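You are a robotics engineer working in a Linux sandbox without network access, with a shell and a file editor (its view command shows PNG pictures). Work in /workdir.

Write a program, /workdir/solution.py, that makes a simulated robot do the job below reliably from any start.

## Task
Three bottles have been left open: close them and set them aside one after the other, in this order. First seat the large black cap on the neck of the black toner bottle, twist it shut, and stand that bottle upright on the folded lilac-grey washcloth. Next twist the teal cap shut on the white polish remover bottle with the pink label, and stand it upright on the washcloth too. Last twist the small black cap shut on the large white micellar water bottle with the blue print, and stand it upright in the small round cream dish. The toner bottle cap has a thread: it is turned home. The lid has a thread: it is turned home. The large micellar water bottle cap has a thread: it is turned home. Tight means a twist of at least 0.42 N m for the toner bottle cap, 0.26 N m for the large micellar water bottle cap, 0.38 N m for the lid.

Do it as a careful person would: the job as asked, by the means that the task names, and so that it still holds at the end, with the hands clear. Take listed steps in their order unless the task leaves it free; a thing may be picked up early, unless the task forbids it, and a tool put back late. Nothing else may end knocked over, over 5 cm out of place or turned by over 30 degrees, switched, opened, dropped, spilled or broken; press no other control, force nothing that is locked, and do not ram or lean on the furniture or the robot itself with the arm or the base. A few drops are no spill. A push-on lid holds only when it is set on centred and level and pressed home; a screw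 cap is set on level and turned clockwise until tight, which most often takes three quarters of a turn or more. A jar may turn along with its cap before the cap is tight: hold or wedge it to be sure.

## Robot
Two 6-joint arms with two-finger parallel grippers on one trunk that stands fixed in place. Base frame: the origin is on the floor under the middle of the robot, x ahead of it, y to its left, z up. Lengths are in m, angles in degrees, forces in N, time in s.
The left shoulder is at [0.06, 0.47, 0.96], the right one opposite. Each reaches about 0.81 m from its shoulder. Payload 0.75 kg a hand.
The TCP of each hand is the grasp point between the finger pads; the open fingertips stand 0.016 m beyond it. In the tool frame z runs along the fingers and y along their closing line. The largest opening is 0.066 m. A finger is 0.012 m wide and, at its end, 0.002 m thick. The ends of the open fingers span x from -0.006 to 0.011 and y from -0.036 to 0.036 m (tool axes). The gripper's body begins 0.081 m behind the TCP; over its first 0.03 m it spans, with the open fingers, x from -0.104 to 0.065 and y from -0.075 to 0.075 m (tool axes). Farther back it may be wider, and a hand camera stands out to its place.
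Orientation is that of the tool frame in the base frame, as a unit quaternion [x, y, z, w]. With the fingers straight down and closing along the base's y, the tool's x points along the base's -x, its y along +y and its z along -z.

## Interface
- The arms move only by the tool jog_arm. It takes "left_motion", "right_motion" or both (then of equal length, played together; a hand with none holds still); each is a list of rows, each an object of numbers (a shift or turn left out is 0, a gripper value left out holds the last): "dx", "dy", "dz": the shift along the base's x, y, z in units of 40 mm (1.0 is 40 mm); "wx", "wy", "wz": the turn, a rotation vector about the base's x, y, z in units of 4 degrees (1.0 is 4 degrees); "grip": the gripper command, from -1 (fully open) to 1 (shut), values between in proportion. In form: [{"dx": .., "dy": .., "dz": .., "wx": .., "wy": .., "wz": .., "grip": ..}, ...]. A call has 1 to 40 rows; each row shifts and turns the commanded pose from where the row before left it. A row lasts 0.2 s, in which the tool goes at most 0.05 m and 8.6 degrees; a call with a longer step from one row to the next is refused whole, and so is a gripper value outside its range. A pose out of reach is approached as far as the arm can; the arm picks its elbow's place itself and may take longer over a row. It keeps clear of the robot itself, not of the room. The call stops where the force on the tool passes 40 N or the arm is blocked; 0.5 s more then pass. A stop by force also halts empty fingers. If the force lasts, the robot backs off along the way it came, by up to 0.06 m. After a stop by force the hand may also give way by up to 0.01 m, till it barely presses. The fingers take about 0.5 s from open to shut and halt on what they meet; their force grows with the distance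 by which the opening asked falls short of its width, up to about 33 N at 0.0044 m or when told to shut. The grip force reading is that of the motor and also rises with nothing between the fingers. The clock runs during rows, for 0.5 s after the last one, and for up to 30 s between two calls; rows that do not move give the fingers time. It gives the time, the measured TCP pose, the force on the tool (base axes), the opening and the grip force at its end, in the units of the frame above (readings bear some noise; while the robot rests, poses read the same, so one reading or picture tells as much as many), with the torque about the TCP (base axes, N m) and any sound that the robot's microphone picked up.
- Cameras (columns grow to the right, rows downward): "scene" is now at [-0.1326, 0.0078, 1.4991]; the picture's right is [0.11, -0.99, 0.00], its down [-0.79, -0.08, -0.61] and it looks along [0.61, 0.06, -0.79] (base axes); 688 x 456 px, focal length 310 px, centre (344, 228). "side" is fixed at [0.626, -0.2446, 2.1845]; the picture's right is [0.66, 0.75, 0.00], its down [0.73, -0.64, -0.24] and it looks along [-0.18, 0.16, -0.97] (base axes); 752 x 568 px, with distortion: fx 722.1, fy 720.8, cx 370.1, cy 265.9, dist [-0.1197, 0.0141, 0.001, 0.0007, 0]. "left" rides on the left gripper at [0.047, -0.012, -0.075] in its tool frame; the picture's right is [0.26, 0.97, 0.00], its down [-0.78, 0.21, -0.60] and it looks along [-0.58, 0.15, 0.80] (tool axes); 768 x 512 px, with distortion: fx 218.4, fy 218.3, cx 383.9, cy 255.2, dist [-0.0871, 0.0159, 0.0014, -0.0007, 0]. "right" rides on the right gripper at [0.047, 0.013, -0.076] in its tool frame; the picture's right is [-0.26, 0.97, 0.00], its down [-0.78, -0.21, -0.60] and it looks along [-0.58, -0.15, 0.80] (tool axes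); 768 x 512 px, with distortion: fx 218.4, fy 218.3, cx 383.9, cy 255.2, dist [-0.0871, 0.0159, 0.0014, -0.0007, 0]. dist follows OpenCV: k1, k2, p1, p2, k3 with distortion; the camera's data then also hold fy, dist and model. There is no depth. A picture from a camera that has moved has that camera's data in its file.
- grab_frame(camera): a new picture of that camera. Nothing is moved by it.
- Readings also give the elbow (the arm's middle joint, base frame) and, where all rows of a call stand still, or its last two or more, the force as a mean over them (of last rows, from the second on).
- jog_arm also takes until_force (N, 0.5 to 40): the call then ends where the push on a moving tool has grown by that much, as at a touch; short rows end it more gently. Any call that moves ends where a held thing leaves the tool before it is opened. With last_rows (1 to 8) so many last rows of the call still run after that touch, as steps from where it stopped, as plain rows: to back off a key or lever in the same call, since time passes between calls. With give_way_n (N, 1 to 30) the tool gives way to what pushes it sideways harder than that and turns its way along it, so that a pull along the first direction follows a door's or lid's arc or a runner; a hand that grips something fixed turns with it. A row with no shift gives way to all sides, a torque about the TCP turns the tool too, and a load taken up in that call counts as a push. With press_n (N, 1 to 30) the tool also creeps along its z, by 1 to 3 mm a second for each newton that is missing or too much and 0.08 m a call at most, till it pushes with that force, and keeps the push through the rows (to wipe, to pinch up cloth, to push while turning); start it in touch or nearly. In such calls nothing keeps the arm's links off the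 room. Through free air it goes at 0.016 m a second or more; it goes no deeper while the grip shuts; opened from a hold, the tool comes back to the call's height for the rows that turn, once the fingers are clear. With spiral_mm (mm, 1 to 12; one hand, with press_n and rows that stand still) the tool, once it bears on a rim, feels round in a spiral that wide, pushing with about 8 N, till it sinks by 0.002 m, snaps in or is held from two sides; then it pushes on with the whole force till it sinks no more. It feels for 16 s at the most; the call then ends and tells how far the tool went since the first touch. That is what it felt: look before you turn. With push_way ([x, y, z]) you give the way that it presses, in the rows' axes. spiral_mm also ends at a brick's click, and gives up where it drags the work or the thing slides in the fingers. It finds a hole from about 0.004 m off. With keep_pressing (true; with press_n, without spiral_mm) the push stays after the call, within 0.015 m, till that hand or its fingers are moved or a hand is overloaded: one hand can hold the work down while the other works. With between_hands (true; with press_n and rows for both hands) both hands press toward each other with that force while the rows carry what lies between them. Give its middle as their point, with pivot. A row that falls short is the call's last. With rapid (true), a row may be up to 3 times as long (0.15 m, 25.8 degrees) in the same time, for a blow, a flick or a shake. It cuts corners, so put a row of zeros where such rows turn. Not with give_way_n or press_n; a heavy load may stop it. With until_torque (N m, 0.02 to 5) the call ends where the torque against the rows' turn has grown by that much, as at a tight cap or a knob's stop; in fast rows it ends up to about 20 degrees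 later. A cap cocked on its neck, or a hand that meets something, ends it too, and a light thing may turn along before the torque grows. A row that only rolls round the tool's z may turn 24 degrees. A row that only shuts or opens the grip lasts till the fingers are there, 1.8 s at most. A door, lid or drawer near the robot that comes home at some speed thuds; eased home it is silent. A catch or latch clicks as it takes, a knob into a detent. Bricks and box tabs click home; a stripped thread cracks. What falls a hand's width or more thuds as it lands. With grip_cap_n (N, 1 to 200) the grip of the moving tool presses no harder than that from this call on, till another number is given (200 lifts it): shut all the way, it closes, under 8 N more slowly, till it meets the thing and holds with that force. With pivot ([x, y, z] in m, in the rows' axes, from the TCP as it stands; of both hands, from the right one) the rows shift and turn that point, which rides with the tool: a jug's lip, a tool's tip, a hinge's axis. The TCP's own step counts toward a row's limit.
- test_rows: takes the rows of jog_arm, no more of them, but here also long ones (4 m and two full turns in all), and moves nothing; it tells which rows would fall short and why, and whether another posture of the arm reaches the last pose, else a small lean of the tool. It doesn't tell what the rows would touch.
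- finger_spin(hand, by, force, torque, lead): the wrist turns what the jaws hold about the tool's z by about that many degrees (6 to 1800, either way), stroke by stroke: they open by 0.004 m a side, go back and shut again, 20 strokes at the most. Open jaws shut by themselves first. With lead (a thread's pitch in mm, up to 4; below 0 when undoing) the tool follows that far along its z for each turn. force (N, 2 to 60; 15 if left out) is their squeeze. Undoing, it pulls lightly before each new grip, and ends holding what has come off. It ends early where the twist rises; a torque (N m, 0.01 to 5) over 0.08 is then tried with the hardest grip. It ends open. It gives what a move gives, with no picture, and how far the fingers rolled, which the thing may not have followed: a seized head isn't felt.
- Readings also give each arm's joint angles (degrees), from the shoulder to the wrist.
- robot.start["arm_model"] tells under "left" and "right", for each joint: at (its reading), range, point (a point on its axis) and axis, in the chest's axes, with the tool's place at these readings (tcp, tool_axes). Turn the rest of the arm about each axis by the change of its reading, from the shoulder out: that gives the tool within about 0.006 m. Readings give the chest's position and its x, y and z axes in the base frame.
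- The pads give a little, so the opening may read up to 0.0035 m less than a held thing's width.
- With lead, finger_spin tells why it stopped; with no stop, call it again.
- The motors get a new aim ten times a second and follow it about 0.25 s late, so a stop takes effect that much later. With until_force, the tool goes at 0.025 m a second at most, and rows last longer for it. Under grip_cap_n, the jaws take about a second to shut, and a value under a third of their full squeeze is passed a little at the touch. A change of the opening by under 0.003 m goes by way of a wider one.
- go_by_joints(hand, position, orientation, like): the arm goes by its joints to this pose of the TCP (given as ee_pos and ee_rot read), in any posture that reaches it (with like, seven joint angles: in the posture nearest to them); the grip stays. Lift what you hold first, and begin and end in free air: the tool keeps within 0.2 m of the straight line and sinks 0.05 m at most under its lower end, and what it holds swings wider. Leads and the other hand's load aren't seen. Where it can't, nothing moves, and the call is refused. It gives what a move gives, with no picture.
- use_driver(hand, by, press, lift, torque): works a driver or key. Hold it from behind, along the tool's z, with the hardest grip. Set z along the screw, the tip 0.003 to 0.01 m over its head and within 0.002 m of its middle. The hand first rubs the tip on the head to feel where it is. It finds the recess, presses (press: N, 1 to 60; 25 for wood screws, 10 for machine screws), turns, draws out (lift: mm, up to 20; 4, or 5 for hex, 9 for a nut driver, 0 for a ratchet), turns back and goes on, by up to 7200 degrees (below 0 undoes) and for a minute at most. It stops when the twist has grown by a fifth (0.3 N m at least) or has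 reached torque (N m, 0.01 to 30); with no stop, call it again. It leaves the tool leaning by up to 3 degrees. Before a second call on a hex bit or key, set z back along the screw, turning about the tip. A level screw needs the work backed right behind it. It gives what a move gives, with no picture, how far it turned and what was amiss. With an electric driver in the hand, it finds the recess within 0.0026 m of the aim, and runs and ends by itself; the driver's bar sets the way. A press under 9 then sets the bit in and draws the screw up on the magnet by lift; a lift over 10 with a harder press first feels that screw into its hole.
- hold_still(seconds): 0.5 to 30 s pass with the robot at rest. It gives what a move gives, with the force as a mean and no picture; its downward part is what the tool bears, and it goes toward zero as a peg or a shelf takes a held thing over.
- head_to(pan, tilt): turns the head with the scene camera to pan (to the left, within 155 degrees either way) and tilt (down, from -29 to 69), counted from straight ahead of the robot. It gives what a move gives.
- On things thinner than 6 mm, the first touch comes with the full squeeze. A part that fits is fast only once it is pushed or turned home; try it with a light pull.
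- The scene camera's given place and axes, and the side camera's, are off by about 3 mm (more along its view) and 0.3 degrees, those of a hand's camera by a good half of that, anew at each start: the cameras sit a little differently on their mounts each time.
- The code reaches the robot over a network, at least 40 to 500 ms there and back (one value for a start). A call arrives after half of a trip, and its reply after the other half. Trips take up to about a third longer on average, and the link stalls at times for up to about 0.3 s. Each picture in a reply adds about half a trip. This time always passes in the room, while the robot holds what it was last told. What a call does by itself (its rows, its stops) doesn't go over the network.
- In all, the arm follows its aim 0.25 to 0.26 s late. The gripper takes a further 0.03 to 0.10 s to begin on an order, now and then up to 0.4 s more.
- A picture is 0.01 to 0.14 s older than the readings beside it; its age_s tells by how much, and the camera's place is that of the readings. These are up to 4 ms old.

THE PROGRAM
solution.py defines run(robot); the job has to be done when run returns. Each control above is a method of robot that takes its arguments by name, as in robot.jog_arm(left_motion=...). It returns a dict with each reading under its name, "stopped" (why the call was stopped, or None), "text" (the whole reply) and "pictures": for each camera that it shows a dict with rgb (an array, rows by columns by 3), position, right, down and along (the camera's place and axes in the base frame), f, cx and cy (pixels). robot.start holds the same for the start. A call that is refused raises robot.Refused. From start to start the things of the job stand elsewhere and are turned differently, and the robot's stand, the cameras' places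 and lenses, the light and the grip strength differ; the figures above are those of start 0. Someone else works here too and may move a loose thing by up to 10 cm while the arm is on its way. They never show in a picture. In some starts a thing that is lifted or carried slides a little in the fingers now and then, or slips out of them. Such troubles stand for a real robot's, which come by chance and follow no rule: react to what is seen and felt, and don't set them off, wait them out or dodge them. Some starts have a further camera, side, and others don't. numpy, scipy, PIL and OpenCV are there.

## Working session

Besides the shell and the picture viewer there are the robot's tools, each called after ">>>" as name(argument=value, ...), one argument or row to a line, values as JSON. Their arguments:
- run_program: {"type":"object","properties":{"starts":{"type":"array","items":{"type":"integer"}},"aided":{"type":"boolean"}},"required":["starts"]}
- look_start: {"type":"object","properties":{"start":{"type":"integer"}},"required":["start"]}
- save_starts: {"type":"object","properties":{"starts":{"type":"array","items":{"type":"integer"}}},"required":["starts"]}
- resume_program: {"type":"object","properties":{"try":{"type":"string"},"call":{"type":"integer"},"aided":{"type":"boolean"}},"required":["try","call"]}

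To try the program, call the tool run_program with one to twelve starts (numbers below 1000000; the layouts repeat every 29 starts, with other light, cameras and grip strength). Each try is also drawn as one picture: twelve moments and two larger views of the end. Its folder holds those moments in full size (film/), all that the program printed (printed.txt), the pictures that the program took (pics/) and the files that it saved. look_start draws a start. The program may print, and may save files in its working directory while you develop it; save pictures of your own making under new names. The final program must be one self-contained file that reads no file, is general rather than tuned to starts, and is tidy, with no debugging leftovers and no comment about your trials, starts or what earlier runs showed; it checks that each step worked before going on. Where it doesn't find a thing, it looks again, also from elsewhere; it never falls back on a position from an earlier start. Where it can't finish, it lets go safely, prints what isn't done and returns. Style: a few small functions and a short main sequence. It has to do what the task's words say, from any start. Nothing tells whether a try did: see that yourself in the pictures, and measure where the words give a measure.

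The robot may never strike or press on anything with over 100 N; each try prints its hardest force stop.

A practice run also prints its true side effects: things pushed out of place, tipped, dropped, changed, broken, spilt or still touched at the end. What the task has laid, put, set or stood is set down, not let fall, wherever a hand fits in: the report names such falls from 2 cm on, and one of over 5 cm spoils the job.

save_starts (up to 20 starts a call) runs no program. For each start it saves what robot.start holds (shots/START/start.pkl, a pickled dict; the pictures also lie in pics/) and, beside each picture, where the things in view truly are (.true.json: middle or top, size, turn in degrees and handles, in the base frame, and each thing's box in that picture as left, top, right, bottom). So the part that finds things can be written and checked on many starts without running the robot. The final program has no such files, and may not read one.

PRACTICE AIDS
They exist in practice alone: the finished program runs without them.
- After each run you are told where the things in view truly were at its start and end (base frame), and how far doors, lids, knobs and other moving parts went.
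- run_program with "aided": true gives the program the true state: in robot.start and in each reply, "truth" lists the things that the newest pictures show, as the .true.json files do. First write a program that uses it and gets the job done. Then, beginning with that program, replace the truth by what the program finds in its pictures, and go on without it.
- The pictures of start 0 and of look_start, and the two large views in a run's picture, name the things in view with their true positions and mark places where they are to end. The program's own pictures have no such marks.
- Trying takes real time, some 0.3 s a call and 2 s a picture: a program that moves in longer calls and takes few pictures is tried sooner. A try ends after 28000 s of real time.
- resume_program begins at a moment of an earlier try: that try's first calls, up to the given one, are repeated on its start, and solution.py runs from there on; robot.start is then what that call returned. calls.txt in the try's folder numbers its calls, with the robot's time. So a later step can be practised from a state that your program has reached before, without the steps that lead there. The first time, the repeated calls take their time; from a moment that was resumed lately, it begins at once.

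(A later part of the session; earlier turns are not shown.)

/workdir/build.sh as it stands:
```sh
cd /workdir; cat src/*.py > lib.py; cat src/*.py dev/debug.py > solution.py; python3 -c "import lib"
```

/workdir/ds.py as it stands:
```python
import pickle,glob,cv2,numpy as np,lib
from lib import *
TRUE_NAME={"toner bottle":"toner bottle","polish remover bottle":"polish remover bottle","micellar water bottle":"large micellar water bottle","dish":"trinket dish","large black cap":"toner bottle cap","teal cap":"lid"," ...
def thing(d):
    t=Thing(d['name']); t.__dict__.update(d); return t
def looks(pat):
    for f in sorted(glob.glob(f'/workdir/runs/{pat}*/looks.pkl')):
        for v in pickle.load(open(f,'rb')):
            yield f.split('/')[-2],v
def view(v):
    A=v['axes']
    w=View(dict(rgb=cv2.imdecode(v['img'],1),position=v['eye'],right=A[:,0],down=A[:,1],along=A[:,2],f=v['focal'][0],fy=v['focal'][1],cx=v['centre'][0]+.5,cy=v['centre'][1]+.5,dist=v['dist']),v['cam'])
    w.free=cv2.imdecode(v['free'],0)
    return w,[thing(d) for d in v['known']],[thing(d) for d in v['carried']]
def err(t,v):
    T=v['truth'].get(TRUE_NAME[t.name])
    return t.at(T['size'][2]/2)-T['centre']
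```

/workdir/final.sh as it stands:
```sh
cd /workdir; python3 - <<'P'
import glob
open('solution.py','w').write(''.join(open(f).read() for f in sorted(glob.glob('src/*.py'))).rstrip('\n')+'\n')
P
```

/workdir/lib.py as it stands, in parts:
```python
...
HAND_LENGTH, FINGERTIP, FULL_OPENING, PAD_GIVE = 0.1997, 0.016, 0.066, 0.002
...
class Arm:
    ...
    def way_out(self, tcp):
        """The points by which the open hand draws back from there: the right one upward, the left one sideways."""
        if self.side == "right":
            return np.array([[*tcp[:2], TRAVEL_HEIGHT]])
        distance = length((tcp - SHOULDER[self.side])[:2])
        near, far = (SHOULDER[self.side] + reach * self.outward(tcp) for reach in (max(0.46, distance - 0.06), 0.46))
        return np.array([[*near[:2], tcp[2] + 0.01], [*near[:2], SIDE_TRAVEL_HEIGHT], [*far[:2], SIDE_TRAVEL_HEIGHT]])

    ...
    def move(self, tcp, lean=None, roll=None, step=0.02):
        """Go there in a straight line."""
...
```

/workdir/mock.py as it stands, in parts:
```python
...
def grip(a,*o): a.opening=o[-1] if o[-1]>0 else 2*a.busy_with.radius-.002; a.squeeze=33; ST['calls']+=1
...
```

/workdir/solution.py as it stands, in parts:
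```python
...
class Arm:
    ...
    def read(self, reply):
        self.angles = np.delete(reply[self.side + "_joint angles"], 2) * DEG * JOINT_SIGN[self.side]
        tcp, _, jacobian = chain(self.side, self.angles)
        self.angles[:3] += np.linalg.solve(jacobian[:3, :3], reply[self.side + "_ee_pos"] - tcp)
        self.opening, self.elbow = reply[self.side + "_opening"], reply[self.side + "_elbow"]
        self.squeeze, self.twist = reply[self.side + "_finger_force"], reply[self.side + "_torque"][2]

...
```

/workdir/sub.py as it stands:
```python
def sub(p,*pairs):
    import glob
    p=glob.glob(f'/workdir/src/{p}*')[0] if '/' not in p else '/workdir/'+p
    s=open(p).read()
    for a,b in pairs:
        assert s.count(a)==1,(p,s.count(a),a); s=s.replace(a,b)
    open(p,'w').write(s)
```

```bash
cat /tmp/bash_jobs.1000/e114eb0e3a03/stdout /tmp/bash_jobs.1000/e114eb0e3a03/stderr
```

```text
mx0.txt:87
mx1.txt:86
mx0.txt:13 4s (0.011, 'left', 'pol', 'settle') <tea[0.038 0.049]> off[-0.003 -0.004] lar(L0,18) l439^60 tea(L24,-3) [Trouble: there is no room to grip the teal cap] tea(L24,-3) [Trouble: there is no room to grip the teal cap] tea(L24,-3) [Trouble: there is no room to grip the teal cap] tea(L24,-3) [Trouble: there is no room to g
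mx0.txt:1 13s (0.016, 'right', 'tea', 'settle') <sma[0.077 0.044]> off[-0.003  0.004] ton(L0,18) r53^40 lar(L0,17) l435^40 pol(L12,18) r223^40 tea(L0,18) l350^40 sma(L12,-7) [Trouble: there is no room to grip the small black cap] sma(L12,-7) [Trouble: there is no room to grip the small black cap] sma(L12,-7) [Trouble: there is n
1406 8s (0.005, 'right', 'sma', 'settle') off[0.001 0.005] lar(L0,18) l473^40!-18 tea(L12,5) r34^40 pol(L24,18) r82^40 tea(L0,18) l356^60 sma(L12,18) r29^40 mic(L0,18) r162^40 sma(L0,18) l197^60
1477 24s (0.006, 'right', 'dis', 'settle') off[ 0.    -0.005] ton(L0,18) r117^40 lar(L0,18) l332^40!5 pol(L0,18) r141^40 tea(L0,9) l327^40!11 mic(L0,18) r318^40 sma(L0,6) l156^60
1418 30s (0.006, 'right', 'dis', 'settle') off[ 0.004 -0.003] ton(L0,18) r19^40 lar(L0,11) l403^60 pol(L0,18) r56^60 tea(L0,18) l258^60 mic(L0,18) r226^40 sma(L0,10) l166^60
1415 27s (0.006, 'right', 'mic', 'settle') off[-0.002 -0.005] ton(L0,18) r113^40 lar(L0,18) l332^60 pol(L0,18) r132^40 tea(L0,10) l336^60 mic(L0,18) r217^40 sma(L0,6) l167^60
25 11s (0.006, 'right', 'sma', 'settle') <dis[ 0.03  -0.028]> off[0.005 0.001] lar(L0,18) l446^60 tea(L12,6) r35^40 pol(L24,18) r71^40 tea(L0,18) l366^60 sma(L12,18) r25^40 mic(L12,18) r158^40 sma(L0,
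25 9s (0.006, 'right', 'sma', 'settle') <pol[ 0.009 -0.069]> off[ 0.004 -0.003] lar(L0,18) l446^40 tea(L12,6) r38^40 pol(L12,15) r72^40 tea(L0,18) l366^40!15 mic(L12,18) r163^40 sma(L0,18) l209^60
```

```bash
cd /workdir && grep -H "has been moved" runs/*/printed.txt | cut -c1-120; grep -H MOVED runs/0[23]*/log.txt | cut -c1-170 | head -40; ls -d runs/0[23]* | wc -l
```

```text
runs/031_start104/printed.txt:Trouble: the dish has been moved
runs/034_start2008/printed.txt:Trouble: the dish has been moved
runs/021_start2/log.txt:#418 MOVED large micellar water bottle [0.482, -0.321, 0.918] (#417) [0.482, -0.321, 0.887] 0
runs/021_start4/log.txt:#396 MOVED large micellar water bottle [0.359, 0.036, 0.893] (#395) [0.284, 0.127, 0.09] 84
runs/021_start4/log.txt:#396 MOVED trinket dish [0.364, 0.034, 0.838] (#395) [1.576, -9.433, -59.997] 81
runs/021_start4/log.txt:#397 MOVED large micellar water bottle [0.284, 0.127, 0.09] (#396) [0.336, -0.077, 0.027] 90
runs/022_start7/log.txt:#335 MOVED large micellar water bottle cap [0.365, 0.102, 0.895] (#334) [0.358, 0.107, 0.847] 90
runs/027_start14/log.txt:#92 MOVED toner bottle [0.372, -0.063, 0.898] (#91) [0.437, -0.124, 0.842] 90
runs/027_start14/log.txt:#92 MOVED polish remover bottle [0.439, -0.206, 0.886] (#91) [0.443, -0.256, 0.887] 27
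runs/027_start14/log.txt:#92 MOVED large micellar water bottle cap [0.396, -0.141, 0.829] (#91) [0.354, -0.194, 0.83] 3
runs/027_start14/log.txt:#93 MOVED polish remover bottle [0.443, -0.256, 0.887] (#92) [0.419, -0.293, 0.844] 90
runs/027_start14/log.txt:#93 MOVED large micellar water bottle cap [0.354, -0.194, 0.83] (#92) [0.35, -0.199, 0.829] 0
runs/027_start20/log.txt:#44 MOVED toner bottle [0.314, -0.105, 0.898] (#43) [0.35, -0.196, 0.846] 108
runs/027_start20/log.txt:#45 MOVED toner bottle [0.35, -0.196, 0.846] (#44) [0.279, -0.17, 0.022] 90
runs/027_start20/log.txt:#46 MOVED toner bottle [0.279, -0.17, 0.022] (#45) [0.274, -0.171, 0.022] 90
runs/027_start22/log.txt:#41 MOVED toner bottle [0.332, -0.161, 0.898] (#40) [0.365, -0.239, 0.859] 77
runs/027_start22/log.txt:#42 MOVED toner bottle [0.365, -0.239, 0.859] (#41) [0.381, -0.239, 0.842] 90
runs/029_start104/log.txt:#328 MOVED trinket dish [0.374, 0.055, 0.837] (#327) [0.384, 0.074, 0.838] 2
113
```

```bash
cd /workdir && python3 - <<'E'
from sub import sub
sub('20',('''        self.pose, self.closed = np.zeros(5), False
''','''        self.clear_opening = min(FULL_OPENING, 2 * self.radius + 0.022)
        self.pose, self.closed = np.zeros(5), False
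'''))
sub('60',("lean, roll, FULL_OPENING), others).min()\n        if left","lean, roll, thing.clear_opening), others).min()\n        if left"))
sub('70',('''    arm.busy_with = thing
''','''    arm.busy_with = thing
    arm.grip(thing.clear_opening)
'''),
('''    arm.grip(arm.opening + 0.005, arm.opening + 0.011, FULL_OPENING)
    for point in arm.way_out(arm.tcp):
        arm.move(point)
''','''    arm.grip(*(min(arm.opening + more, arm.busy_with.clear_opening) for more in (0.005, 0.011, FULL_OPENING)))
    for point in arm.way_out(arm.tcp):
        arm.move(point)
    arm.grip(FULL_OPENING)
'''))
E
sh build.sh; export OMP_NUM_THREADS=1
(for k in 1 2 3; do OFF=0.005,1$k python3 mock.py 13 13 2$k; OFF=0.005,1$k python3 mock.py 1 1 2$k; done > m1.txt & OFF=0.01,1 python3 mock.py 13 27 > m2.txt; wait); cut -c1-250 m1.txt m2.txt
```

```text
13 12s (0.001, 'right', 'dis', 'settle') <tea[0.038 0.049]> off[-0.003 -0.004] lar(L0,18) l439^60 tea(L36,3) r64^40 pol(L12,18) r68^40 tea(L0,18) l335^60 mic(L12,18) r202^40 sma(L0,17) l170^60
1 22s (0.01, 'right', 'mic', 'settle') <mic[-0.046  0.038]> off[ 0.004 -0.002] ton(L0,18) r63^40 lar(L0,14) l418^40 pol(L12,9) r225^40 tea(L0,13) l354^40 mic(L0,18) r227^40 sma(L0,16) l157^60
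13 15s (0.015, 'right', 'mic', 'fetch_cap') <pol[ 0.028 -0.049]> off[0.005 0.002] lar(L0,17) l440^60 pol(L12,18) r108^40 tea(L0,16) l341^60 mic(L24,18) r226^40 sma(L0,15) l172^60
1 20s (-0.0, 'right', 'dis', 'settle') <sma[0.077 0.044]> off[-0.003  0.004] ton(L0,18) r53^40 lar(L0,17) l435^40 pol(L12,18) r223^40 tea(L0,18) l350^40 sma(L12,2) r52^40 mic(L0,18) r239^40 sma(L0,18) l164^60
13 13s (0.013, 'right', 'mic', 'clasp') <mic[ 0.027 -0.036]> off[0.004 0.003] lar(L0,18) l439^60 pol(L12,18) r83^40 tea(L0,18) l352^60 mic(L24,18) r245^40 sma(L0,13) l169^60
1 24s (0.013, 'right', 'tea', 'settle') <mic[ 0.069 -0.067]> off[0.004 0.003] ton(L0,18) r59^40 lar(L0,14) l421^40 pol(L12,18) r226^40!12 tea(L0,14) l357^40 mic(L12,18) r387^40 sma(L0,16) l162^60
13 14s (0.011, 'right', 'mic', 'settle') off[ 0.003 -0.01 ] lar(L0,18) l440^60 pol(L12,18) r85^40 tea(L0,16) l355^60 mic(L24,18) r223^40 sma(L0,12) l167^60
14 27s (0.012, 'left', 'sma', 'carry') off[-0.009  0.004] ton(L0,18) r125^40 lar(L0,18) l327^60 pol(L0,18) r85^40 tea(L0,11) l341^60 mic(L0,18) r219^40 sma(L0,14) l181^60
15 14s (0.016, 'right', 'ton', 'fetch_cap') off[-0.006  0.008] lar(L0,16) l433^60 pol(L12,18) r77^40 tea(L0,18) l332^60 mic(L0,18) r149^40 sma(L0,18) l193^60
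16 12s (0.008, 'right', 'mic', 'settle') off[0.001 0.01 ] lar(L0,18) l449^60 pol(L12,18) r74^40 tea(L0,18) l340^60 sma(L12,18) r22^40 mic(L12,18) r240^40 sma(L0,8) l167^60
17 12s (0.017, 'right', 'sma', 'settle') off[ 0.009 -0.005] lar(L0,18) l433^60 pol(L12,18) r98^40 tea(L0,18) l361^60 mic(L0,18) r106^40 sma(L0,18) l172^60
18 15s (0.017, 'right', 'sma', 'settle') off[-0.008 -0.006] lar(L0,18) l435^60 pol(L0,18) r72^40 tea(L0,18) l321^40 mic(L0,18) r158^40 sma(L0,18) l201^60
19 11s (0.011, 'right', 'sma', 'settle') off[0.002 0.01 ] ton(L12,18) r9^40 lar(L0,15) l428^60 tea(L12,9) r21^40 pol(L24,18) r86^40 tea(L0,18) l357^60 sma(L12,18) r30^40 mic(L24,18) r146^40 sma(L0,14) l194^60
20 11s (0.011, 'right', 'ton', 'fetch_cap') off[-0.009 -0.005] lar(L0,11) l443^60 pol(L0,18) r72^40 tea(L0,18) l358^60 mic(L0,18) r88^40 sma(L0,18) l196^60
21 14s (0.013, 'right', 'tea', 'settle') off[-0.007  0.007] lar(L0,15) l421^40 pol(L12,18) r117^40 tea(L0,18) l350^40 mic(L0,18) r190^40 sma(L0,16) l197^60
22 20s (0.013, 'right', 'tea', 'settle') off[0.01 0.  ] lar(L0,15) l419^60 pol(L0,18) r67^40 tea(L0,16) l320^40!13 mic(L0,18) r240^40 sma(L0,14) l159^60
23 14s (0.017, 'right', 'sma', 'settle') off[-0.005  0.008] lar(L0,17) l435^60 pol(L0,18) r60^40 tea(L0,18) l327^60 mic(L0,18) r169^40 sma(L0,18) l174^60
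24 20s (0.014, 'right', 'pol', 'settle') off[-0.004  0.009] ton(L0,18) r41^40 lar(L0,15) l429^60 pol(L0,18) r143^40 tea(L0,17) l338^60 mic(L0,18) r306^40 sma(L0,18) l179^60
25 8s (0.017, 'right', 'sma', 'settle') off[ 0.004 -0.009] lar(L0,18) l446^60 pol(L24,18) r74^40 tea(L0,18) l362^40 mic(L0,18) r171^40 sma(L0,18) l205^60
26 13s (0.016, 'right', 'mic', 'settle') off[0.005 0.009] ton(L0,18) r22^40 lar(L0,18) l440^40 pol(L12,16) r110^40 tea(L0,18) l345^40 mic(L0,18) r156^40 sma(L0,18) l198^60
27 9s (0.007, 'right', 'ton', 'fetch_cap') off[0.01  0.002] lar(L0,7) l450^60 pol(L12,18) r45^40 tea(L0,18) l349^40!13 sma(L12,18) r22^40 mic(L0,18) r108^40 sma(L0,18) l185^60
```

>>> run_program(
  starts=[2020,25,27,13,16,19,14,22],
  aided=true,
)

```text
start 2020: the program ran to its end; ended at 500 s after 327 calls; force stops 0; side effects: none; picture: runs/039_start2020/film.png
truly, at the start (base frame, m): toner bottle middle [0.397, -0.086, 0.898], turned -90.0 degrees; washcloth middle [0.625, 0.212, 0.825], its own corners [[0.689, 0.357, 0.823], [0.474, 0.177, 0.823], [0.476, 0.171, 0.829], [0.691, 0.351, 0.829]], 53% lying open; polish remover bottle middle [0.508, -0.088, 0.886], turned 178.0 degrees; large micellar water bottle middle [0.57, -0.201, 0.887], turned -3.0 degrees; trinket dish middle [0.496, 0.048, 0.837], turned -123.0 degrees; toner bottle cap middle [0.339, -0.042, 0.84], turned -135.0 degrees; lid middle [0.382, 0.0, 0.829], turned -135.0 degrees; large micellar water bottle cap middle [0.431, -0.035, 0.829], turned -135.0 degrees; door knob middle [0.605, -0.555, 0.977], turned to -0.0 degrees (shut 0.0, open 50.0)
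truly, at the end (base frame, m): toner bottle middle [0.664, 0.244, 0.906], turned -53.0 degrees; washcloth middle [0.625, 0.212, 0.825], its own corners [[0.689, 0.357, 0.823], [0.474, 0.177, 0.823], [0.477, 0.171, 0.829], [0.691, 0.351, 0.829]], 53% lying open; polish remover bottle middle [0.606, 0.19, 0.895], turned -149.0 degrees; large micellar water bottle middle [0.497, 0.047, 0.892], turned 25.0 degrees; trinket dish middle [0.496, 0.048, 0.837], turned -123.0 degrees; toner bottle cap middle [0.664, 0.244, 0.99], turned 100.0 degrees; lid middle [0.606, 0.19, 0.956], turned 90.0 degrees; door knob middle [0.605, -0.555, 0.977], turned to -0.0 degrees (shut 0.0, open 50.0); large micellar water bottle cap middle [0.497, 0.047, 0.954], turned 99.0 degrees
truly, parts that move: door knob turns from 0 (shut) to 50 (open) degrees: -0 at the start, -0 to -0 on the way, -0 at the end; cold tap turns from 0 (shut) to 120 (open) degrees: 0 at the start, 0 to 0 on the way, 0 at the end; latch bolt slides from 0 (shut) to 13 (open) mm: -0 at the start, -0 to -0 on the way, -0 at the end; hot tap turns from 0 (shut) to 120 (open) degrees: 0 at the start, 0 to 0 on the way, 0 at the end; floss box lid turns from 0 (shut) to 110 (open) degrees: -0 at the start, -0 to -0 on the way, -0 at the end

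start 25: the program ran to its end; ended at 595 s after 388 calls; force stops 0; side effects: none; picture: runs/039_start25/film.png
truly, at the start (base frame, m): toner bottle middle [0.397, -0.107, 0.898], turned 4.0 degrees; washcloth middle [0.589, 0.247, 0.825], its own corners [[0.654, 0.393, 0.823], [0.438, 0.213, 0.823], [0.441, 0.207, 0.829], [0.656, 0.386, 0.829]], 53% lying open; polish remover bottle middle [0.484, -0.074, 0.886], turned 78.0 degrees; large micellar water bottle middle [0.534, -0.238, 0.887], turned -87.0 degrees; trinket dish middle [0.436, 0.091, 0.837], turned -35.0 degrees; toner bottle cap middle [0.304, -0.007, 0.84], turned -135.0 degrees; lid middle [0.346, 0.035, 0.829], turned -135.0 degrees; large micellar water bottle cap middle [0.396, 0.0, 0.829], turned -135.0 degrees
truly, at the end (base frame, m): toner bottle middle [0.628, 0.281, 0.906], turned 42.0 degrees; washcloth middle [0.589, 0.247, 0.825], its own corners [[0.654, 0.392, 0.823], [0.439, 0.213, 0.823], [0.441, 0.207, 0.829], [0.656, 0.386, 0.829]], 53% lying open; polish remover bottle middle [0.564, 0.223, 0.895], turned 114.0 degrees; large micellar water bottle middle [0.438, 0.09, 0.892], turned -57.0 degrees; trinket dish middle [0.436, 0.091, 0.837], turned -35.0 degrees; toner bottle cap middle [0.628, 0.281, 0.99], turned 137.0 degrees; lid middle [0.564, 0.223, 0.956], turned 114.0 degrees; door knob middle [0.57, -0.52, 0.977], turned to -0.0 degrees (shut 0.0, open 50.0); large micellar water bottle cap middle [0.438, 0.09, 0.954], turned 97.0 degrees; room door middle [0.344, -0.746, 1.029], turned to 0.0 degrees (shut 0.0, open 92.0)
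truly, parts that move: door knob turns from 0 (shut) to 50 (open) degrees: -0 at the start, -0 to -0 on the way, -0 at the end; room door turns from 0 (shut) to 92 (open) degrees: 0 at the start, 0 to 0 on the way, 0 at the end; cold tap turns from 0 (shut) to 120 (open) degrees: 0 at the start, 0 to 0 on the way, 0 at the end; latch bolt slides from 0 (shut) to 13 (open) mm: -0 at the start, -0 to -0 on the way, -0 at the end; hot tap turns from 0 (shut) to 120 (open) degrees: 0 at the start, 0 to 0 on the way, 0 at the end; floss box lid turns from 0 (shut) to 110 (open) degrees: -0 at the start, -0 to -0 on the way, -0 at the end

start 27: the program ran to its end; ended at 559 s after 344 calls; force stops 0; side effects: none; picture: runs/039_start27/film.png
truly, at the start (base frame, m): toner bottle middle [0.368, -0.101, 0.898], turned 112.0 degrees; washcloth middle [0.625, 0.212, 0.825], its own corners [[0.689, 0.357, 0.823], [0.474, 0.177, 0.823], [0.476, 0.171, 0.829], [0.691, 0.351, 0.829]], 53% lying open; polish remover bottle middle [0.46, -0.088, 0.886], turned -159.0 degrees; large micellar water bottle middle [0.494, -0.219, 0.887], turned -20.0 degrees; trinket dish middle [0.462, 0.049, 0.837], turned -134.0 degrees; toner bottle cap middle [0.339, -0.042, 0.84], turned -135.0 degrees; lid middle [0.382, 0.0, 0.829], turned -135.0 degrees; large micellar water bottle cap middle [0.431, -0.035, 0.829], turned -135.0 degrees
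truly, at the end (base frame, m): toner bottle middle [0.669, 0.249, 0.906], turned 151.0 degrees; washcloth middle [0.625, 0.212, 0.825], its own corners [[0.689, 0.357, 0.823], [0.474, 0.177, 0.823], [0.476, 0.171, 0.829], [0.691, 0.351, 0.829]], 53% lying open; polish remover bottle middle [0.603, 0.187, 0.895], turned -125.0 degrees; large micellar water bottle middle [0.466, 0.049, 0.892], turned 5.0 degrees; trinket dish middle [0.463, 0.049, 0.837], turned -134.0 degrees; toner bottle cap middle [0.669, 0.25, 0.99], turned 100.0 degrees; lid middle [0.602, 0.187, 0.956], turned 179.0 degrees; door knob middle [0.605, -0.555, 0.977], turned to -0.0 degrees (shut 0.0, open 50.0); large micellar water bottle cap middle [0.466, 0.049, 0.954], turned 116.0 degrees
truly, parts that move: door knob turns from 0 (shut) to 50 (open) degrees: -0 at the start, -0 to -0 on the way, -0 at the end; cold tap turns from 0 (shut) to 120 (open) degrees: 0 at the start, 0 to 0 on the way, 0 at the end; latch bolt slides from 0 (shut) to 13 (open) mm: -0 at the start, -0 to -0 on the way, -0 at the end; hot tap turns from 0 (shut) to 120 (open) degrees: 0 at the start, 0 to 0 on the way, 0 at the end; floss box lid turns from 0 (shut) to 110 (open) degrees: -0 at the start, -0 to -0 on the way, -0 at the end

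start 13: the program ran to its end; ended at 641 s after 355 calls; force stops 0; side effects: none; picture: runs/039_start13/film.png
truly, at the start (base frame, m): toner bottle middle [0.43, -0.143, 0.898], turned -128.0 degrees; washcloth middle [0.66, 0.177, 0.825], its own corners [[0.724, 0.322, 0.823], [0.509, 0.142, 0.823], [0.511, 0.136, 0.829], [0.726, 0.316, 0.829]], 53% lying open; polish remover bottle middle [0.503, -0.12, 0.886], turned -112.0 degrees; large micellar water bottle middle [0.595, -0.268, 0.887], turned 89.0 degrees; trinket dish middle [0.53, -0.004, 0.837], turned -139.0 degrees; toner bottle cap middle [0.375, -0.078, 0.84], turned -135.0 degrees; lid middle [0.417, -0.035, 0.829], turned -135.0 degrees; large micellar water bottle cap middle [0.467, -0.071, 0.829], turned -135.0 degrees
truly, at the end (base frame, m): toner bottle middle [0.703, 0.209, 0.906], turned -91.0 degrees; washcloth middle [0.66, 0.177, 0.825], its own corners [[0.724, 0.322, 0.823], [0.509, 0.142, 0.823], [0.512, 0.136, 0.829], [0.726, 0.316, 0.829]], 53% lying open; polish remover bottle middle [0.637, 0.153, 0.895], turned -82.0 degrees; large micellar water bottle middle [0.529, -0.003, 0.892], turned 117.0 degrees; trinket dish middle [0.53, -0.004, 0.837], turned -139.0 degrees; toner bottle cap middle [0.703, 0.21, 0.99], turned 99.0 degrees; lid middle [0.636, 0.152, 0.956], turned 28.0 degrees
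truly, parts that move: door knob turns from 0 (shut) to 50 (open) degrees: -0 at the start, -0 to -0 on the way, -0 at the end; cold tap turns from 0 (shut) to 120 (open) degrees: 0 at the start, 0 to 0 on the way, 0 at the end; latch bolt slides from 0 (shut) to 13 (open) mm: -0 at the start, -0 to -0 on the way, -0 at the end; hot tap turns from 0 (shut) to 120 (open) degrees: 0 at the start, 0 to 0 on the way, 0 at the end; floss box lid turns from 0 (shut) to 110 (open) degrees: -0 at the start, -0 to -0 on the way, -0 at the end
Trouble: the right hand has no firm hold of the micellar water bottle

start 16: the program ran to its end; ended at 633 s after 330 calls; force stops 0; side effects: none; picture: runs/039_start16/film.png
truly, at the start (base frame, m): toner bottle middle [0.419, -0.15, 0.898], turned 113.0 degrees; washcloth middle [0.66, 0.177, 0.825], its own corners [[0.724, 0.322, 0.823], [0.509, 0.142, 0.823], [0.512, 0.136, 0.829], [0.726, 0.316, 0.829]], 53% lying open; polish remover bottle middle [0.508, -0.127, 0.886], turned -164.0 degrees; large micellar water bottle middle [0.566, -0.231, 0.887], turned 49.0 degrees; trinket dish middle [0.537, -0.002, 0.837], turned 93.0 degrees; toner bottle cap middle [0.375, -0.078, 0.84], turned -135.0 degrees; lid middle [0.417, -0.035, 0.829], turned -135.0 degrees; large micellar water bottle cap middle [0.467, -0.071, 0.829], turned -135.0 degrees
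truly, at the end (base frame, m): toner bottle middle [0.699, 0.21, 0.906], turned 145.0 degrees; washcloth middle [0.66, 0.177, 0.825], its own corners [[0.725, 0.322, 0.823], [0.51, 0.142, 0.823], [0.512, 0.136, 0.829], [0.726, 0.315, 0.829]], 52% lying open; polish remover bottle middle [0.636, 0.153, 0.895], turned -129.0 degrees; large micellar water bottle middle [0.538, -0.003, 0.892], turned 87.0 degrees; trinket dish middle [0.537, -0.002, 0.837], turned 93.0 degrees; toner bottle cap middle [0.699, 0.21, 0.99], turned 103.0 degrees; lid middle [0.635, 0.154, 0.956], turned -137.0 degrees
truly, parts that move: door knob turns from 0 (shut) to 50 (open) degrees: -0 at the start, -0 to -0 on the way, -0 at the end; cold tap turns from 0 (shut) to 120 (open) degrees: 0 at the start, 0 to 0 on the way, 0 at the end; latch bolt slides from 0 (shut) to 13 (open) mm: -0 at the start, -0 to -0 on the way, -0 at the end; hot tap turns from 0 (shut) to 120 (open) degrees: 0 at the start, 0 to 0 on the way, 0 at the end; floss box lid turns from 0 (shut) to 110 (open) degrees: -0 at the start, -0 to -0 on the way, -0 at the end

start 19: the program ran to its end; ended at 534 s after 359 calls; force stops 0; side effects: none; picture: runs/039_start19/film.png
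truly, at the start (base frame, m): toner bottle middle [0.397, -0.086, 0.898], turned -90.0 degrees; washcloth middle [0.625, 0.212, 0.825], its own corners [[0.689, 0.357, 0.823], [0.474, 0.177, 0.823], [0.476, 0.171, 0.829], [0.691, 0.351, 0.829]], 53% lying open; polish remover bottle middle [0.508, -0.088, 0.886], turned 178.0 degrees; large micellar water bottle middle [0.57, -0.201, 0.887], turned -3.0 degrees; trinket dish middle [0.496, 0.048, 0.837], turned -123.0 degrees; toner bottle cap middle [0.339, -0.042, 0.84], turned -135.0 degrees; lid middle [0.382, 0.0, 0.829], turned -135.0 degrees; large micellar water bottle cap middle [0.431, -0.035, 0.829], turned -135.0 degrees
truly, at the end (base frame, m): toner bottle middle [0.664, 0.244, 0.906], turned -56.0 degrees; washcloth middle [0.625, 0.212, 0.825], its own corners [[0.689, 0.357, 0.823], [0.474, 0.177, 0.823], [0.477, 0.171, 0.829], [0.691, 0.351, 0.829]], 52% lying open; polish remover bottle middle [0.601, 0.186, 0.895], turned -151.0 degrees; large micellar water bottle middle [0.498, 0.052, 0.892], turned 25.0 degrees; trinket dish middle [0.496, 0.048, 0.837], turned -123.0 degrees; toner bottle cap middle [0.663, 0.245, 0.99], turned 108.0 degrees; lid middle [0.6, 0.186, 0.956], turned 85.0 degrees; large micellar water bottle cap middle [0.498, 0.052, 0.954], turned 100.0 degrees; door knob middle [0.605, -0.555, 0.977], turned to -0.0 degrees (shut 0.0, open 50.0)
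truly, parts that move: door knob turns from 0 (shut) to 50 (open) degrees: -0 at the start, -0 to -0 on the way, -0 at the end; cold tap turns from 0 (shut) to 120 (open) degrees: 0 at the start, 0 to 0 on the way, 0 at the end; latch bolt slides from 0 (shut) to 13 (open) mm: -0 at the start, -0 to -0 on the way, -0 at the end; hot tap turns from 0 (shut) to 120 (open) degrees: 0 at the start, 0 to 0 on the way, 0 at the end; floss box lid turns from 0 (shut) to 110 (open) degrees: -0 at the start, -0 to -0 on the way, -0 at the end

start 14: the program ran to its end; ended at 692 s after 348 calls; force stops 0; side effects: none; picture: runs/039_start14/film.png
truly, at the start (base frame, m): toner bottle middle [0.351, -0.221, 0.898], turned 144.0 degrees; washcloth middle [0.589, 0.106, 0.825], its own corners [[0.654, 0.251, 0.823], [0.438, 0.071, 0.823], [0.441, 0.065, 0.829], [0.656, 0.245, 0.829]], 53% lying open; polish remover bottle middle [0.439, -0.206, 0.886], turned 106.0 degrees; large micellar water bottle middle [0.474, -0.327, 0.887], turned -75.0 degrees; trinket dish middle [0.45, -0.045, 0.837], turned -45.0 degrees; toner bottle cap middle [0.304, -0.148, 0.84], turned -135.0 degrees; large micellar water bottle cap middle [0.396, -0.141, 0.829], turned -135.0 degrees; lid middle [0.346, -0.106, 0.829], turned -135.0 degrees
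truly, at the end (base frame, m): toner bottle middle [0.635, 0.138, 0.906], turned -175.0 degrees; washcloth middle [0.589, 0.106, 0.825], its own corners [[0.654, 0.251, 0.823], [0.438, 0.071, 0.823], [0.441, 0.065, 0.829], [0.656, 0.245, 0.829]], 53% lying open; polish remover bottle middle [0.565, 0.086, 0.895], turned 144.0 degrees; large micellar water bottle middle [0.451, -0.046, 0.892], turned -33.0 degrees; trinket dish middle [0.45, -0.045, 0.837], turned -45.0 degrees; toner bottle cap middle [0.635, 0.139, 0.99], turned 83.0 degrees; large micellar water bottle cap middle [0.451, -0.046, 0.954], turned -157.0 degrees; lid middle [0.564, 0.087, 0.956], turned 138.0 degrees; fitness watch middle [0.693, 0.799, 0.829], turned -75.0 degrees
truly, parts that move: cold tap turns from 0 (shut) to 120 (open) degrees: 0 at the start, 0 to 0 on the way, 0 at the end; door knob turns from 0 (shut) to 50 (open) degrees: -0 at the start, -0 to -0 on the way, -0 at the end; hot tap turns from 0 (shut) to 120 (open) degrees: 0 at the start, 0 to 0 on the way, 0 at the end; floss box lid turns from 0 (shut) to 110 (open) degrees: -0 at the start, -0 to -0 on the way, -0 at the end; latch bolt slides from 0 (shut) to 13 (open) mm: -0 at the start, -0 to -0 on the way, -0 at the end

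start 22: the program ran to its end; ended at 511 s after 312 calls; force stops 0; side effects: none; picture: runs/039_start22/film.png
truly, at the start (base frame, m): toner bottle middle [0.332, -0.161, 0.898], turned -4.0 degrees; washcloth middle [0.554, 0.141, 0.825], its own corners [[0.618, 0.286, 0.823], [0.403, 0.107, 0.823], [0.405, 0.1, 0.829], [0.62, 0.28, 0.829]], 53% lying open; polish remover bottle middle [0.428, -0.142, 0.886], turned 64.0 degrees; large micellar water bottle middle [0.467, -0.264, 0.887], turned 128.0 degrees; trinket dish middle [0.393, -0.006, 0.837], turned 134.0 degrees; lid middle [0.311, -0.071, 0.829], turned -135.0 degrees; toner bottle cap middle [0.269, -0.113, 0.84], turned -135.0 degrees; large micellar water bottle cap middle [0.361, -0.106, 0.829], turned -135.0 degrees; latch bolt middle [0.574, -0.585, 0.977], slid to -0.0 (shut 0.0, open 0.013); door knob middle [0.534, -0.626, 0.977], turned to -0.0 degrees (shut 0.0, open 50.0)
truly, at the end (base frame, m): toner bottle middle [0.592, 0.163, 0.906], turned 28.0 degrees; washcloth middle [0.554, 0.141, 0.825], its own corners [[0.618, 0.286, 0.823], [0.403, 0.107, 0.823], [0.406, 0.101, 0.829], [0.62, 0.28, 0.829]], 53% lying open; polish remover bottle middle [0.531, 0.103, 0.895], turned 89.0 degrees; large micellar water bottle middle [0.393, -0.008, 0.892], turned 176.0 degrees; trinket dish middle [0.393, -0.006, 0.837], turned 134.0 degrees; toner bottle cap middle [0.592, 0.164, 0.99], turned 91.0 degrees; lid middle [0.531, 0.103, 0.956], turned 81.0 degrees; large micellar water bottle cap middle [0.393, -0.008, 0.954], turned -148.0 degrees; door knob middle [0.534, -0.626, 0.977], turned to -0.0 degrees (shut 0.0, open 50.0); fitness watch middle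 [0.657, 0.835, 0.829], turned -75.0 degrees
truly, parts that move: latch bolt slides from 0 (shut) to 13 (open) mm: -0 at the start, -0 to -0 on the way, -0 at the end; door knob turns from 0 (shut) to 50 (open) degrees: -0 at the start, -0 to -0 on the way, -0 at the end; cold tap turns from 0 (shut) to 120 (open) degrees: 0 at the start, 0 to 0 on the way, 0 at the end; hot tap turns from 0 (shut) to 120 (open) degrees: 0 at the start, 0 to 0 on the way, 0 at the end; floss box lid turns from 0 (shut) to 110 (open) degrees: -0 at the start, -0 to -0 on the way, -0 at the end
```

```bash
cd /workdir && python3 r.py 039 | cut -c1-260; grep -n "!!" runs/039_start13/log.txt | head -3; n=$(grep -n "!!" runs/039_start13/log.txt | head -1 | cut -d: -f1); sed -n "$((n-8)),$((n+32))p" runs/039_start13/log.txt | grep -v miss | cut -c1-210
```

```text
039_start13 [+] 105>112 n4 T0.65 g33 | [+] 104>120 n6 T0.63 g32 | [+] 109>118 n4 T0.49 g33 
     !! work_on #233 the right hand has no firm hold of the micellar water bottle
039_start14 [+] 103>111 n4 T0.70 g33 | [S+] 102>118 n6 T0.62 g33 | [S+] 104>109 n3 T0.56 g33 
039_start16 [+] 103>118 n6 T0.76 g33 | [S+] 100>108 n4 T0.67 g33 | [S- S- +] 106>115 n4 T0.49 g34 
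039_start19 [+] 101>112 n5 T0.76 g33 | [S+] 104>116 n5 T0.66 g33 | [S+] 100>113 n5 T0.52 g32 
039_start2020 [+] 104>111 n4 T0.67 g33 | [S+] 103>111 n4 T0.64 g33 | [+] 106>114 n4 T0.52 g33 
039_start22 [+] 100>116 n6 T0.68 g29 | [+] 101>122 n7 T0.63 g30 | [S+] 107>115 n4 T0.55 g30 
039_start25 [+] 103>114 n5 T0.70 g33 | [S+] 104>119 n6 T0.67 g33 | [S+] 107>115 n4 T0.53 g33 
039_start27 [+] 106>113 n4 T0.75 g32 | [+] 105>109 n3 T0.61 g31 | [S+] 106>111 n3 T0.53 g32 
486:!! carry #233 the right hand has no firm hold of the micellar water bottle
487:!! bring #233 the right hand has no firm hold of the micellar water bottle
488:!! work_on #233 the right hand has no firm hold of the micellar water bottle
>> route #230 micellar water bottle
<< route #230 [[ 0.5958 -0.2651  0.86  ] [ 0.5151 -0.2002  0.86  ] [ 0.4344 -0.1354  0.86  ]] | mic [ 0.5958 -0.2651  0.8195] err[ 0.9  2.8 -0.5] yaw 89 tilt 0 z[0.82, 0.954]
#231 420s R4 p [0.5944, -0.2736, 0.9439] F [-1.3, -1.2, -11.3] T [0.19, -0.23, 0.01] o 0.053 32.8 q [2.6, 55.6, -0.8]
#232 LOOK right shift [ 0.2 -0.2 -0. ] [-0. -0. -0.] dis=0.87 [ 1.4  0.1 -0.2 -2.5 -0.7 -0.1] [-3.5 -1.5  0.5]
  HELD micellar water bottle True 0.48 [37.6 -0.6 83.8] [-0.406  0.013 -0.914] foot [ 0.5938 -0.2683  0.8532] err[ 2.3  3.1 32.2] yaw 83 tilt 2 z[0.819, 0.956]
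#233 423s R1 p [0.5956, -0.2715, 0.9592] F [-7.3, -3.1, -8.2] T [-0.14, 0.12, -0.03] o 0.0179 33.2 q [2.5, 55.9, -0.8]
!! carry #233 the right hand has no firm hold of the micellar water bottle
!! bring #233 the right hand has no firm hold of the micellar water bottle
!! work_on #233 the right hand has no firm hold of the micellar water bottle
>> free_hands #233
#234 424s L1 p [0.5012, 0.4613, 1.031] F [-11.9, 2.2, -1.6] T [0.01, -0.47, -0.06] o 0.0659 0.1 q [0.0, -35.5, -0.4]
>> put_away #234 micellar water bottle
#235 LOOK right shift [-0.   0.2  0.1] [ 0. -0.  0.] dis=0.91 pol=0.78 [ 1.4  0.1 -0.2 -2.5 -0.7 -0.1] [-3.5 -1.5  0.5]
  HELD micellar water bottle True 0.79 [ 59.1  -0.1 125.8] [-0.42   0.    -0.908] foot [ 0.5956 -0.2655  0.8222] err[ 1.5  3.  -0.8] yaw 83 tilt 0 z[0.822, 0.957]
>> let_go #235 micellar water bottle
#236 426s R2 p [0.5968, -0.2707, 0.9612] F [4.4, 0.6, -3.3] T [0.17, -0.05, 0.03] o 0.0179 32.7 q [2.5, 55.6, -0.8]
#237 428s R4g p [0.597, -0.2701, 0.9632] F [0.7, 0.2, -4.4] T [0.09, -0.27, 0.0] o 0.0658 0.1 q [2.3, 55.9, -0.6]
#238 430s R4 p [0.5972, -0.2677, 1.0402] F [-18.1, -5.0, -8.9] T [-0.01, -0.28, -0.05] o 0.0658 0.0 q [2.8, 71.3, -0.7]
#239 431s R2g p [0.5967, -0.2679, 1.0442] F [-20.5, -6.0, -9.4] T [0.07, -0.25, -0.02] o 0.0658 0.2 q [2.8, 72.2, -0.7]
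<< let_go #239  | mic [ 0.5956 -0.2655  0.8222] err[-2.5  3.   2.2] yaw 83 tilt 0 z[0.82, 0.954]
<< put_away #239  | mic [ 0.5956 -0.2655  0.8222] err[-2.5  3.   2.2] yaw 83 tilt 0 z[0.82, 0.954]
#240 434s R11 p [0.2461, -0.3511, 1.1131] F [7.7, 3.3, 6.5] T [0.07, -0.28, -0.03] o 0.0658 0.1 q [2.4, 99.8, -0.1]
<< free_hands #240 
>> survey #240
#241 LOOK scene shift [ 0.  -0.1  0.1] [0. 0. 0.] dis=0.68 sma=0.90 ton=0.78 pol=0.80
#242 440s R9 p [0.4076, -0.092, 1.0666] F [-14.5, -16.2, -8.6] T [-0.09, 0.22, 0.05] o 0.0658 0.1 q [2.8, 90.1, -0.1]
#243 LOOK right shift [-0.1 -0.1  0.5] [ 0.  -0.  -0.1] dis=0.85 sma=0.94 ton=0.76 pol=0.64 [ 1.4  0.  -0.2 -2.5 -0.7 -0. ] [-3.5 -1.5  0.5]
#244 442s R3 p [0.4899, -0.1636, 1.0651] F [-2.0, -1.2, 2.6] T [-0.13, 0.34, 0.0] o 0.0658 0.0 q [2.6, 86.3, -20.1]
#245 LOOK right shift [ 0.2 -0.3  0.2] [-0. -0.  0.] dis=0.81 sma=0.92 ton=0.79 pol=0.61 [ 1.4  0.  -0.2 -2.6 -0.7 -0.1] [-3.5 -1.5  0.5]
#246 445s R5 p [0.5524, -0.2203, 1.0653] F [-4.7, -2.4, 1.6] T [-0.09, 0.32, 0.05] o 0.0658 0.0 q [2.4, 79.7, 9.8]
#247 LOOK right shift [-0.1  0.3 -0. ] [ 0. -0.  0.] dis=0.96 pol=0.70 [ 1.4  0.  -0.2 -2.6 -0.7 -0.1] [-3.5 -1.5  0. ]
  SEARCH micellar water bottle 4 0.151 [ 0.6009 -0.2654  0.82  ] err[2.9 2.6 0. ] yaw 83 tilt 0 z[0.82, 0.954]
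```

```bash
cd /workdir && for d in runs/039_start{2020,25,22}; do awk '/>> pick_up.*(teal|small)/{p=1} p&&/LOOK|pick_up/{print} /<< pick_up/{p=0}' $d/log.txt | cut -c1-150; done
```

```text
>> pick_up #148 teal cap
#151 LOOK right shift [ 0.3 -0.7 -1. ] [-0.2  0.1 -0.1] dis=0.97 tea=0.90 sma=0.96 [ 0.4  0.2 -0.4 -0.7 -0.1  0.6] [ 0.5 -0.5  0. ]
#153 LOOK right shift [ 0.5 -0.4 -0.1] [ 0.  0. -0.] dis=0.91 tea=0.94 sma=0.80 [ 0.3  0.2 -0.3 -0.7 -0.1  0.5] [ 0.5 -0.5  0. ]
#154 LOOK right shift [-0.  -0.1 -0.1] [-0.  0.  0.] dis=0.86 tea=0.95 sma=0.78 [ 0.3  0.2 -0.3 -0.7 -0.1  0.5] [ 0.5 -0.5  0. ]
<< pick_up #158  | tea [0.3805 0.0008 0.82  ] err[0.5 0.8 0. ] yaw -133 tilt 0 z[0.82, 0.838]
>> pick_up #252 small black cap
#255 LOOK right shift [ 0.1 -0.4 -0.2] [-0.1  0.   0. ] dis=0.98 sma=0.97 ton=0.71 pol=0.69 mic=0.78 [ 0.4  0.1 -0.3 -0.7 -0.4  0.4] [ 0.5 -0.5  0. ]
#257 LOOK right shift [ 0.5 -0.7  0.2] [-0.   0.  -0.1] dis=0.86 sma=0.77 ton=0.84 pol=0.73 mic=0.75 [ 0.3  0.1 -0.2 -0.7 -0.4  0.4] [ 0.5 -0.5  0. ]
#260 LOOK right shift [-0.2  0.1 -0.2] [0. 0. 0.] dis=0.85 sma=0.81 pol=0.72 mic=0.82 [ 0.3  0.1 -0.2 -0.7 -0.4  0.3] [ 0.5 -0.5  0. ]
<< pick_up #264  | sma [ 0.4333 -0.035   0.82  ] err[1.3 2.  0. ] yaw -137 tilt 0 z[0.82, 0.838]
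>> pick_up #101 teal cap
#104 LOOK right shift [-0.8  0.2 -0.6] [-0.1  0.1  0.1] dis=0.97 tea=0.93 sma=0.98 pol=0.71 ton=0.77 [-0.   0.  -0.2  0.2  0.   1.8] [ 1.  2. -2.]
#106 LOOK right shift [ 0.4 -0.6 -0.8] [-0.1  0.1 -0.1] dis=0.81 tea=0.93 sma=0.86 pol=0.35 ton=0.68 [-0.1  0.1 -0.2  0.2  0.1  1.8] [ 1.  2. -2.]
#111 LOOK right shift [-0.1  0.1 -0.5] [-0.  0.  0.] dis=0.81 tea=0.94 sma=0.87 pol=0.48 ton=0.69 [-0.1  0.2 -0.2  0.3  0.1  1.8] [ 1.  2. -2.]
<< pick_up #117  | tea [0.3467 0.0358 0.82  ] err[-0.3 -1.2 -1. ] yaw -135 tilt 0 z[0.821, 0.839]
>> pick_up #163 teal cap
#166 LOOK right shift [-0.4  0.   0. ] [-0.   0.1  0. ] dis=0.92 sma=0.97 ton=0.73 tea=0.91 pol=0.75 [-0.1  0.2 -0.3  0.3  0.1  1.9] [ 0.5  2.  -2. ]
#168 LOOK right shift [-0.  -0.5 -0.6] [-0.1  0.1 -0.1] dis=0.88 ton=0.67 tea=0.88 pol=0.70 [-0.1  0.2 -0.3  0.3  0.2  2. ] [ 0.5  2.  -2. ]
#174 LOOK right shift [-0.   0.1  0. ] [ 0. -0.  0.] dis=0.88 ton=0.68 tea=0.86 pol=0.74 [-0.1  0.2 -0.3  0.3  0.2  2. ] [ 0.5  2.  -2. ]
<< pick_up #179  | tea [0.3261 0.0178 0.82  ] err[ 1.1 -0.2 -0. ] yaw -150 tilt 1 z[0.82, 0.839]
>> pick_up #251 small black cap
#254 LOOK right shift [-0.3  0.1 -0.4] [-0.1  0.   0.1] dis=0.98 sma=0.98 ton=0.72 pol=0.74 [-0.   0.1 -0.2  0.2  0.   1.9] [ 0.5  2.  -2. ]
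#256 LOOK right shift [ 0.3 -0.6 -0.9] [-0.1  0.1 -0.1] dis=0.79 sma=0.85 ton=0.50 pol=0.75 [-0.1  0.2 -0.2  0.3  0.   1.9] [ 0.5  2.  -2. ]
#259 LOOK right shift [-0.   0.1  0. ] [ 0. -0.  0.] dis=0.78 sma=0.85 ton=0.48 pol=0.75 [-0.1  0.2 -0.2  0.3 -0.   1.9] [ 0.5  2.  -2. ]
<< pick_up #264  | sma [0.3965 0.001  0.82  ] err[ 1.5  1.  -1. ] yaw -135 tilt 1 z[0.82, 0.839]
>> pick_up #307 small black cap
#310 LOOK right shift [-0.3  0.4 -0.5] [-0.  0.  0.] dis=0.96 ton=0.74 pol=0.70 sma=0.99 mic=0.73 [-0.1  0.1 -0.1  0.4 -0.2  1.9] [ 0.5  2.  -2. ]
#312 LOOK right shift [ 0.3 -0.5 -0.3] [-0.2 -0.1  0. ] dis=0.85 pol=0.54 sma=0.78 mic=0.77 [-0.1  0.2 -0.1  0.2 -0.1  1.8] [ 0.5  2.  -2. ]
#317 LOOK right shift [-0.2 -0.2 -0.2] [-0.1  0.  -0. ] dis=0.87 ton=0.62 pol=0.57 sma=0.80 mic=0.80 [-0.1  0.2 -0.1  0.2 -0.1  1.9] [ 0.5  2.  -2. ]
<< pick_up #322  | sma [ 0.3765 -0.0149  0.82  ] err[-0.5  1.1 -1. ] yaw -134 tilt 1 z[0.82, 0.839]
>> pick_up #127 teal cap
#130 LOOK right shift [-0.2 -0.4  0.3] [-0.1  0.  -0.1] dis=0.99 tea=0.89 sma=0.90 pol=0.79 [-0.3 -0.5 -0.2  2.5 -1.6 -1.5] [-0.5 -3.   0.5]
#132 LOOK right shift [-0.8  1.4  0. ] [ 0.1 -0.   0.2] dis=0.84 tea=0.91 sma=0.80 [-0.1 -0.4 -0.3  2.5 -1.6 -1.6] [-0.5 -3.   0.5]
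#135 LOOK right shift [ 0.1  0.  -0. ] [ 0. -0.  0.] tea=0.88 sma=0.79 pol=0.85 [-0.1 -0.4 -0.4  2.5 -1.6 -1.6] [-0.5 -3.   0.5]
<< pick_up #139  | tea [ 0.3153 -0.0657  0.82  ] err[ 5.3  5.3 -0. ] yaw -134 tilt 0 z[0.82, 0.838]
>> pick_up #234 small black cap
#237 LOOK right shift [-0.   0.6 -0.9] [0.1 0.1 0.1] dis=0.95 sma=0.91 pol=0.70 mic=0.80 [ 0.2 -0.3 -0.3  2.4 -1.8 -1.3] [-0.5 -3.   0. ]
#239 LOOK right shift [-0.1  1.5 -0.3] [ 0.1  0.1 -0.1] dis=0.86 sma=0.89 mic=0.87 [ 0.3 -0.1 -0.6  2.5 -1.7 -1.2] [-0.5 -3.   0. ]
#240 LOOK right shift [ 0.1 -0.1 -0.3] [-0.1  0.  -0. ] dis=0.91 sma=0.90 mic=0.90 [ 0.2 -0.1 -0.7  2.5 -1.6 -1.2] [-0.5 -3.   0. ]
<< pick_up #247  | sma [ 0.3651 -0.096   0.8201] err[ 4.1  6.  -0.9] yaw -136 tilt 2 z[0.82, 0.839]
```

```bash
cd /workdir && sh final.sh && python3 -c "import ast;ast.parse(open('solution.py').read())" && (python3 -m pyflakes solution.py 2>&1 | head -3); awk 'length>124' solution.py | wc -l; grep -n "open(\|pickle\|truth" solution.py; md5sum solution.py; cp solution.py final_040.py; rm -rf src_040; cp -r src src_040; diff final_034.py solution.py
```

```text
python3.13: No module named pyflakes
2
0031f8320c2290c32fa2e43846ac503d  solution.py
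118a119
>         self.clear_opening = min(FULL_OPENING, 2 * self.radius + 0.022)
900c901
<         left = room(arm.swept(along(way, 3), lean, roll, FULL_OPENING), others).min()
---
>         left = room(arm.swept(along(way, 3), lean, roll, thing.clear_opening), others).min()
914a916,921
> def standing_room(world, thing):
>     """The room between a thing and the washcloth or the counter's edges. It shrinks fast near an edge."""
>     return min(world.cloth.distance(thing.foot) - thing.radius - 0.01,
>                2 * (world.counter.margin(thing.foot) - thing.radius - 0.006))
> 
> 
920c927
<     for place in sorted(world.counter.places(0.01, thing.radius + 0.015), key=lambda place: length(place - thing.foot)):
---
>     for place in sorted(world.counter.places(0.01, thing.radius), key=lambda place: length(place - thing.foot)):
922c929
<         left = min(room(moved.rings(), world.besides(thing)), world.cloth.distance(place) - thing.radius - 0.01)
---
>         left = min(room(moved.rings(), world.besides(thing)), standing_room(world, moved))
981,982c988,990
<         top = moved.at(moved.mouth + 0.02)
<         if cap and right.least_lean(top + cap.grip_height * Z) > 0:
---
>         mouth = moved.at(moved.mouth)
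>         spare_reach = -HAND_LENGTH * right.least_lean(mouth + cap.grip_height * Z) if cap else AMPLE_ROOM
>         if spare_reach < 0:
984c992
<         rooms = [side_room(world.left, moved, others)]
---
>         rooms = [spare_reach, side_room(world.left, moved, others)]
986c994
<             rooms.append(room(np.r_[ring(0.04, 20) + top - 0.03 * Z, ring(0.08, 40) + top + 0.03 * Z], others))
---
>             rooms.append(room(np.r_[ring(0.04, 20) + mouth - 0.01 * Z, ring(0.08, 40) + mouth + 0.05 * Z], others))
1059a1068
>     arm.grip(thing.clear_opening)
1090c1099
<     arm.grip(arm.opening + 0.005, arm.opening + 0.011, FULL_OPENING)
---
>     arm.grip(*(min(arm.opening + more, arm.busy_with.clear_opening) for more in (0.005, 0.011, FULL_OPENING)))
1092a1102
>     arm.grip(FULL_OPENING)
```

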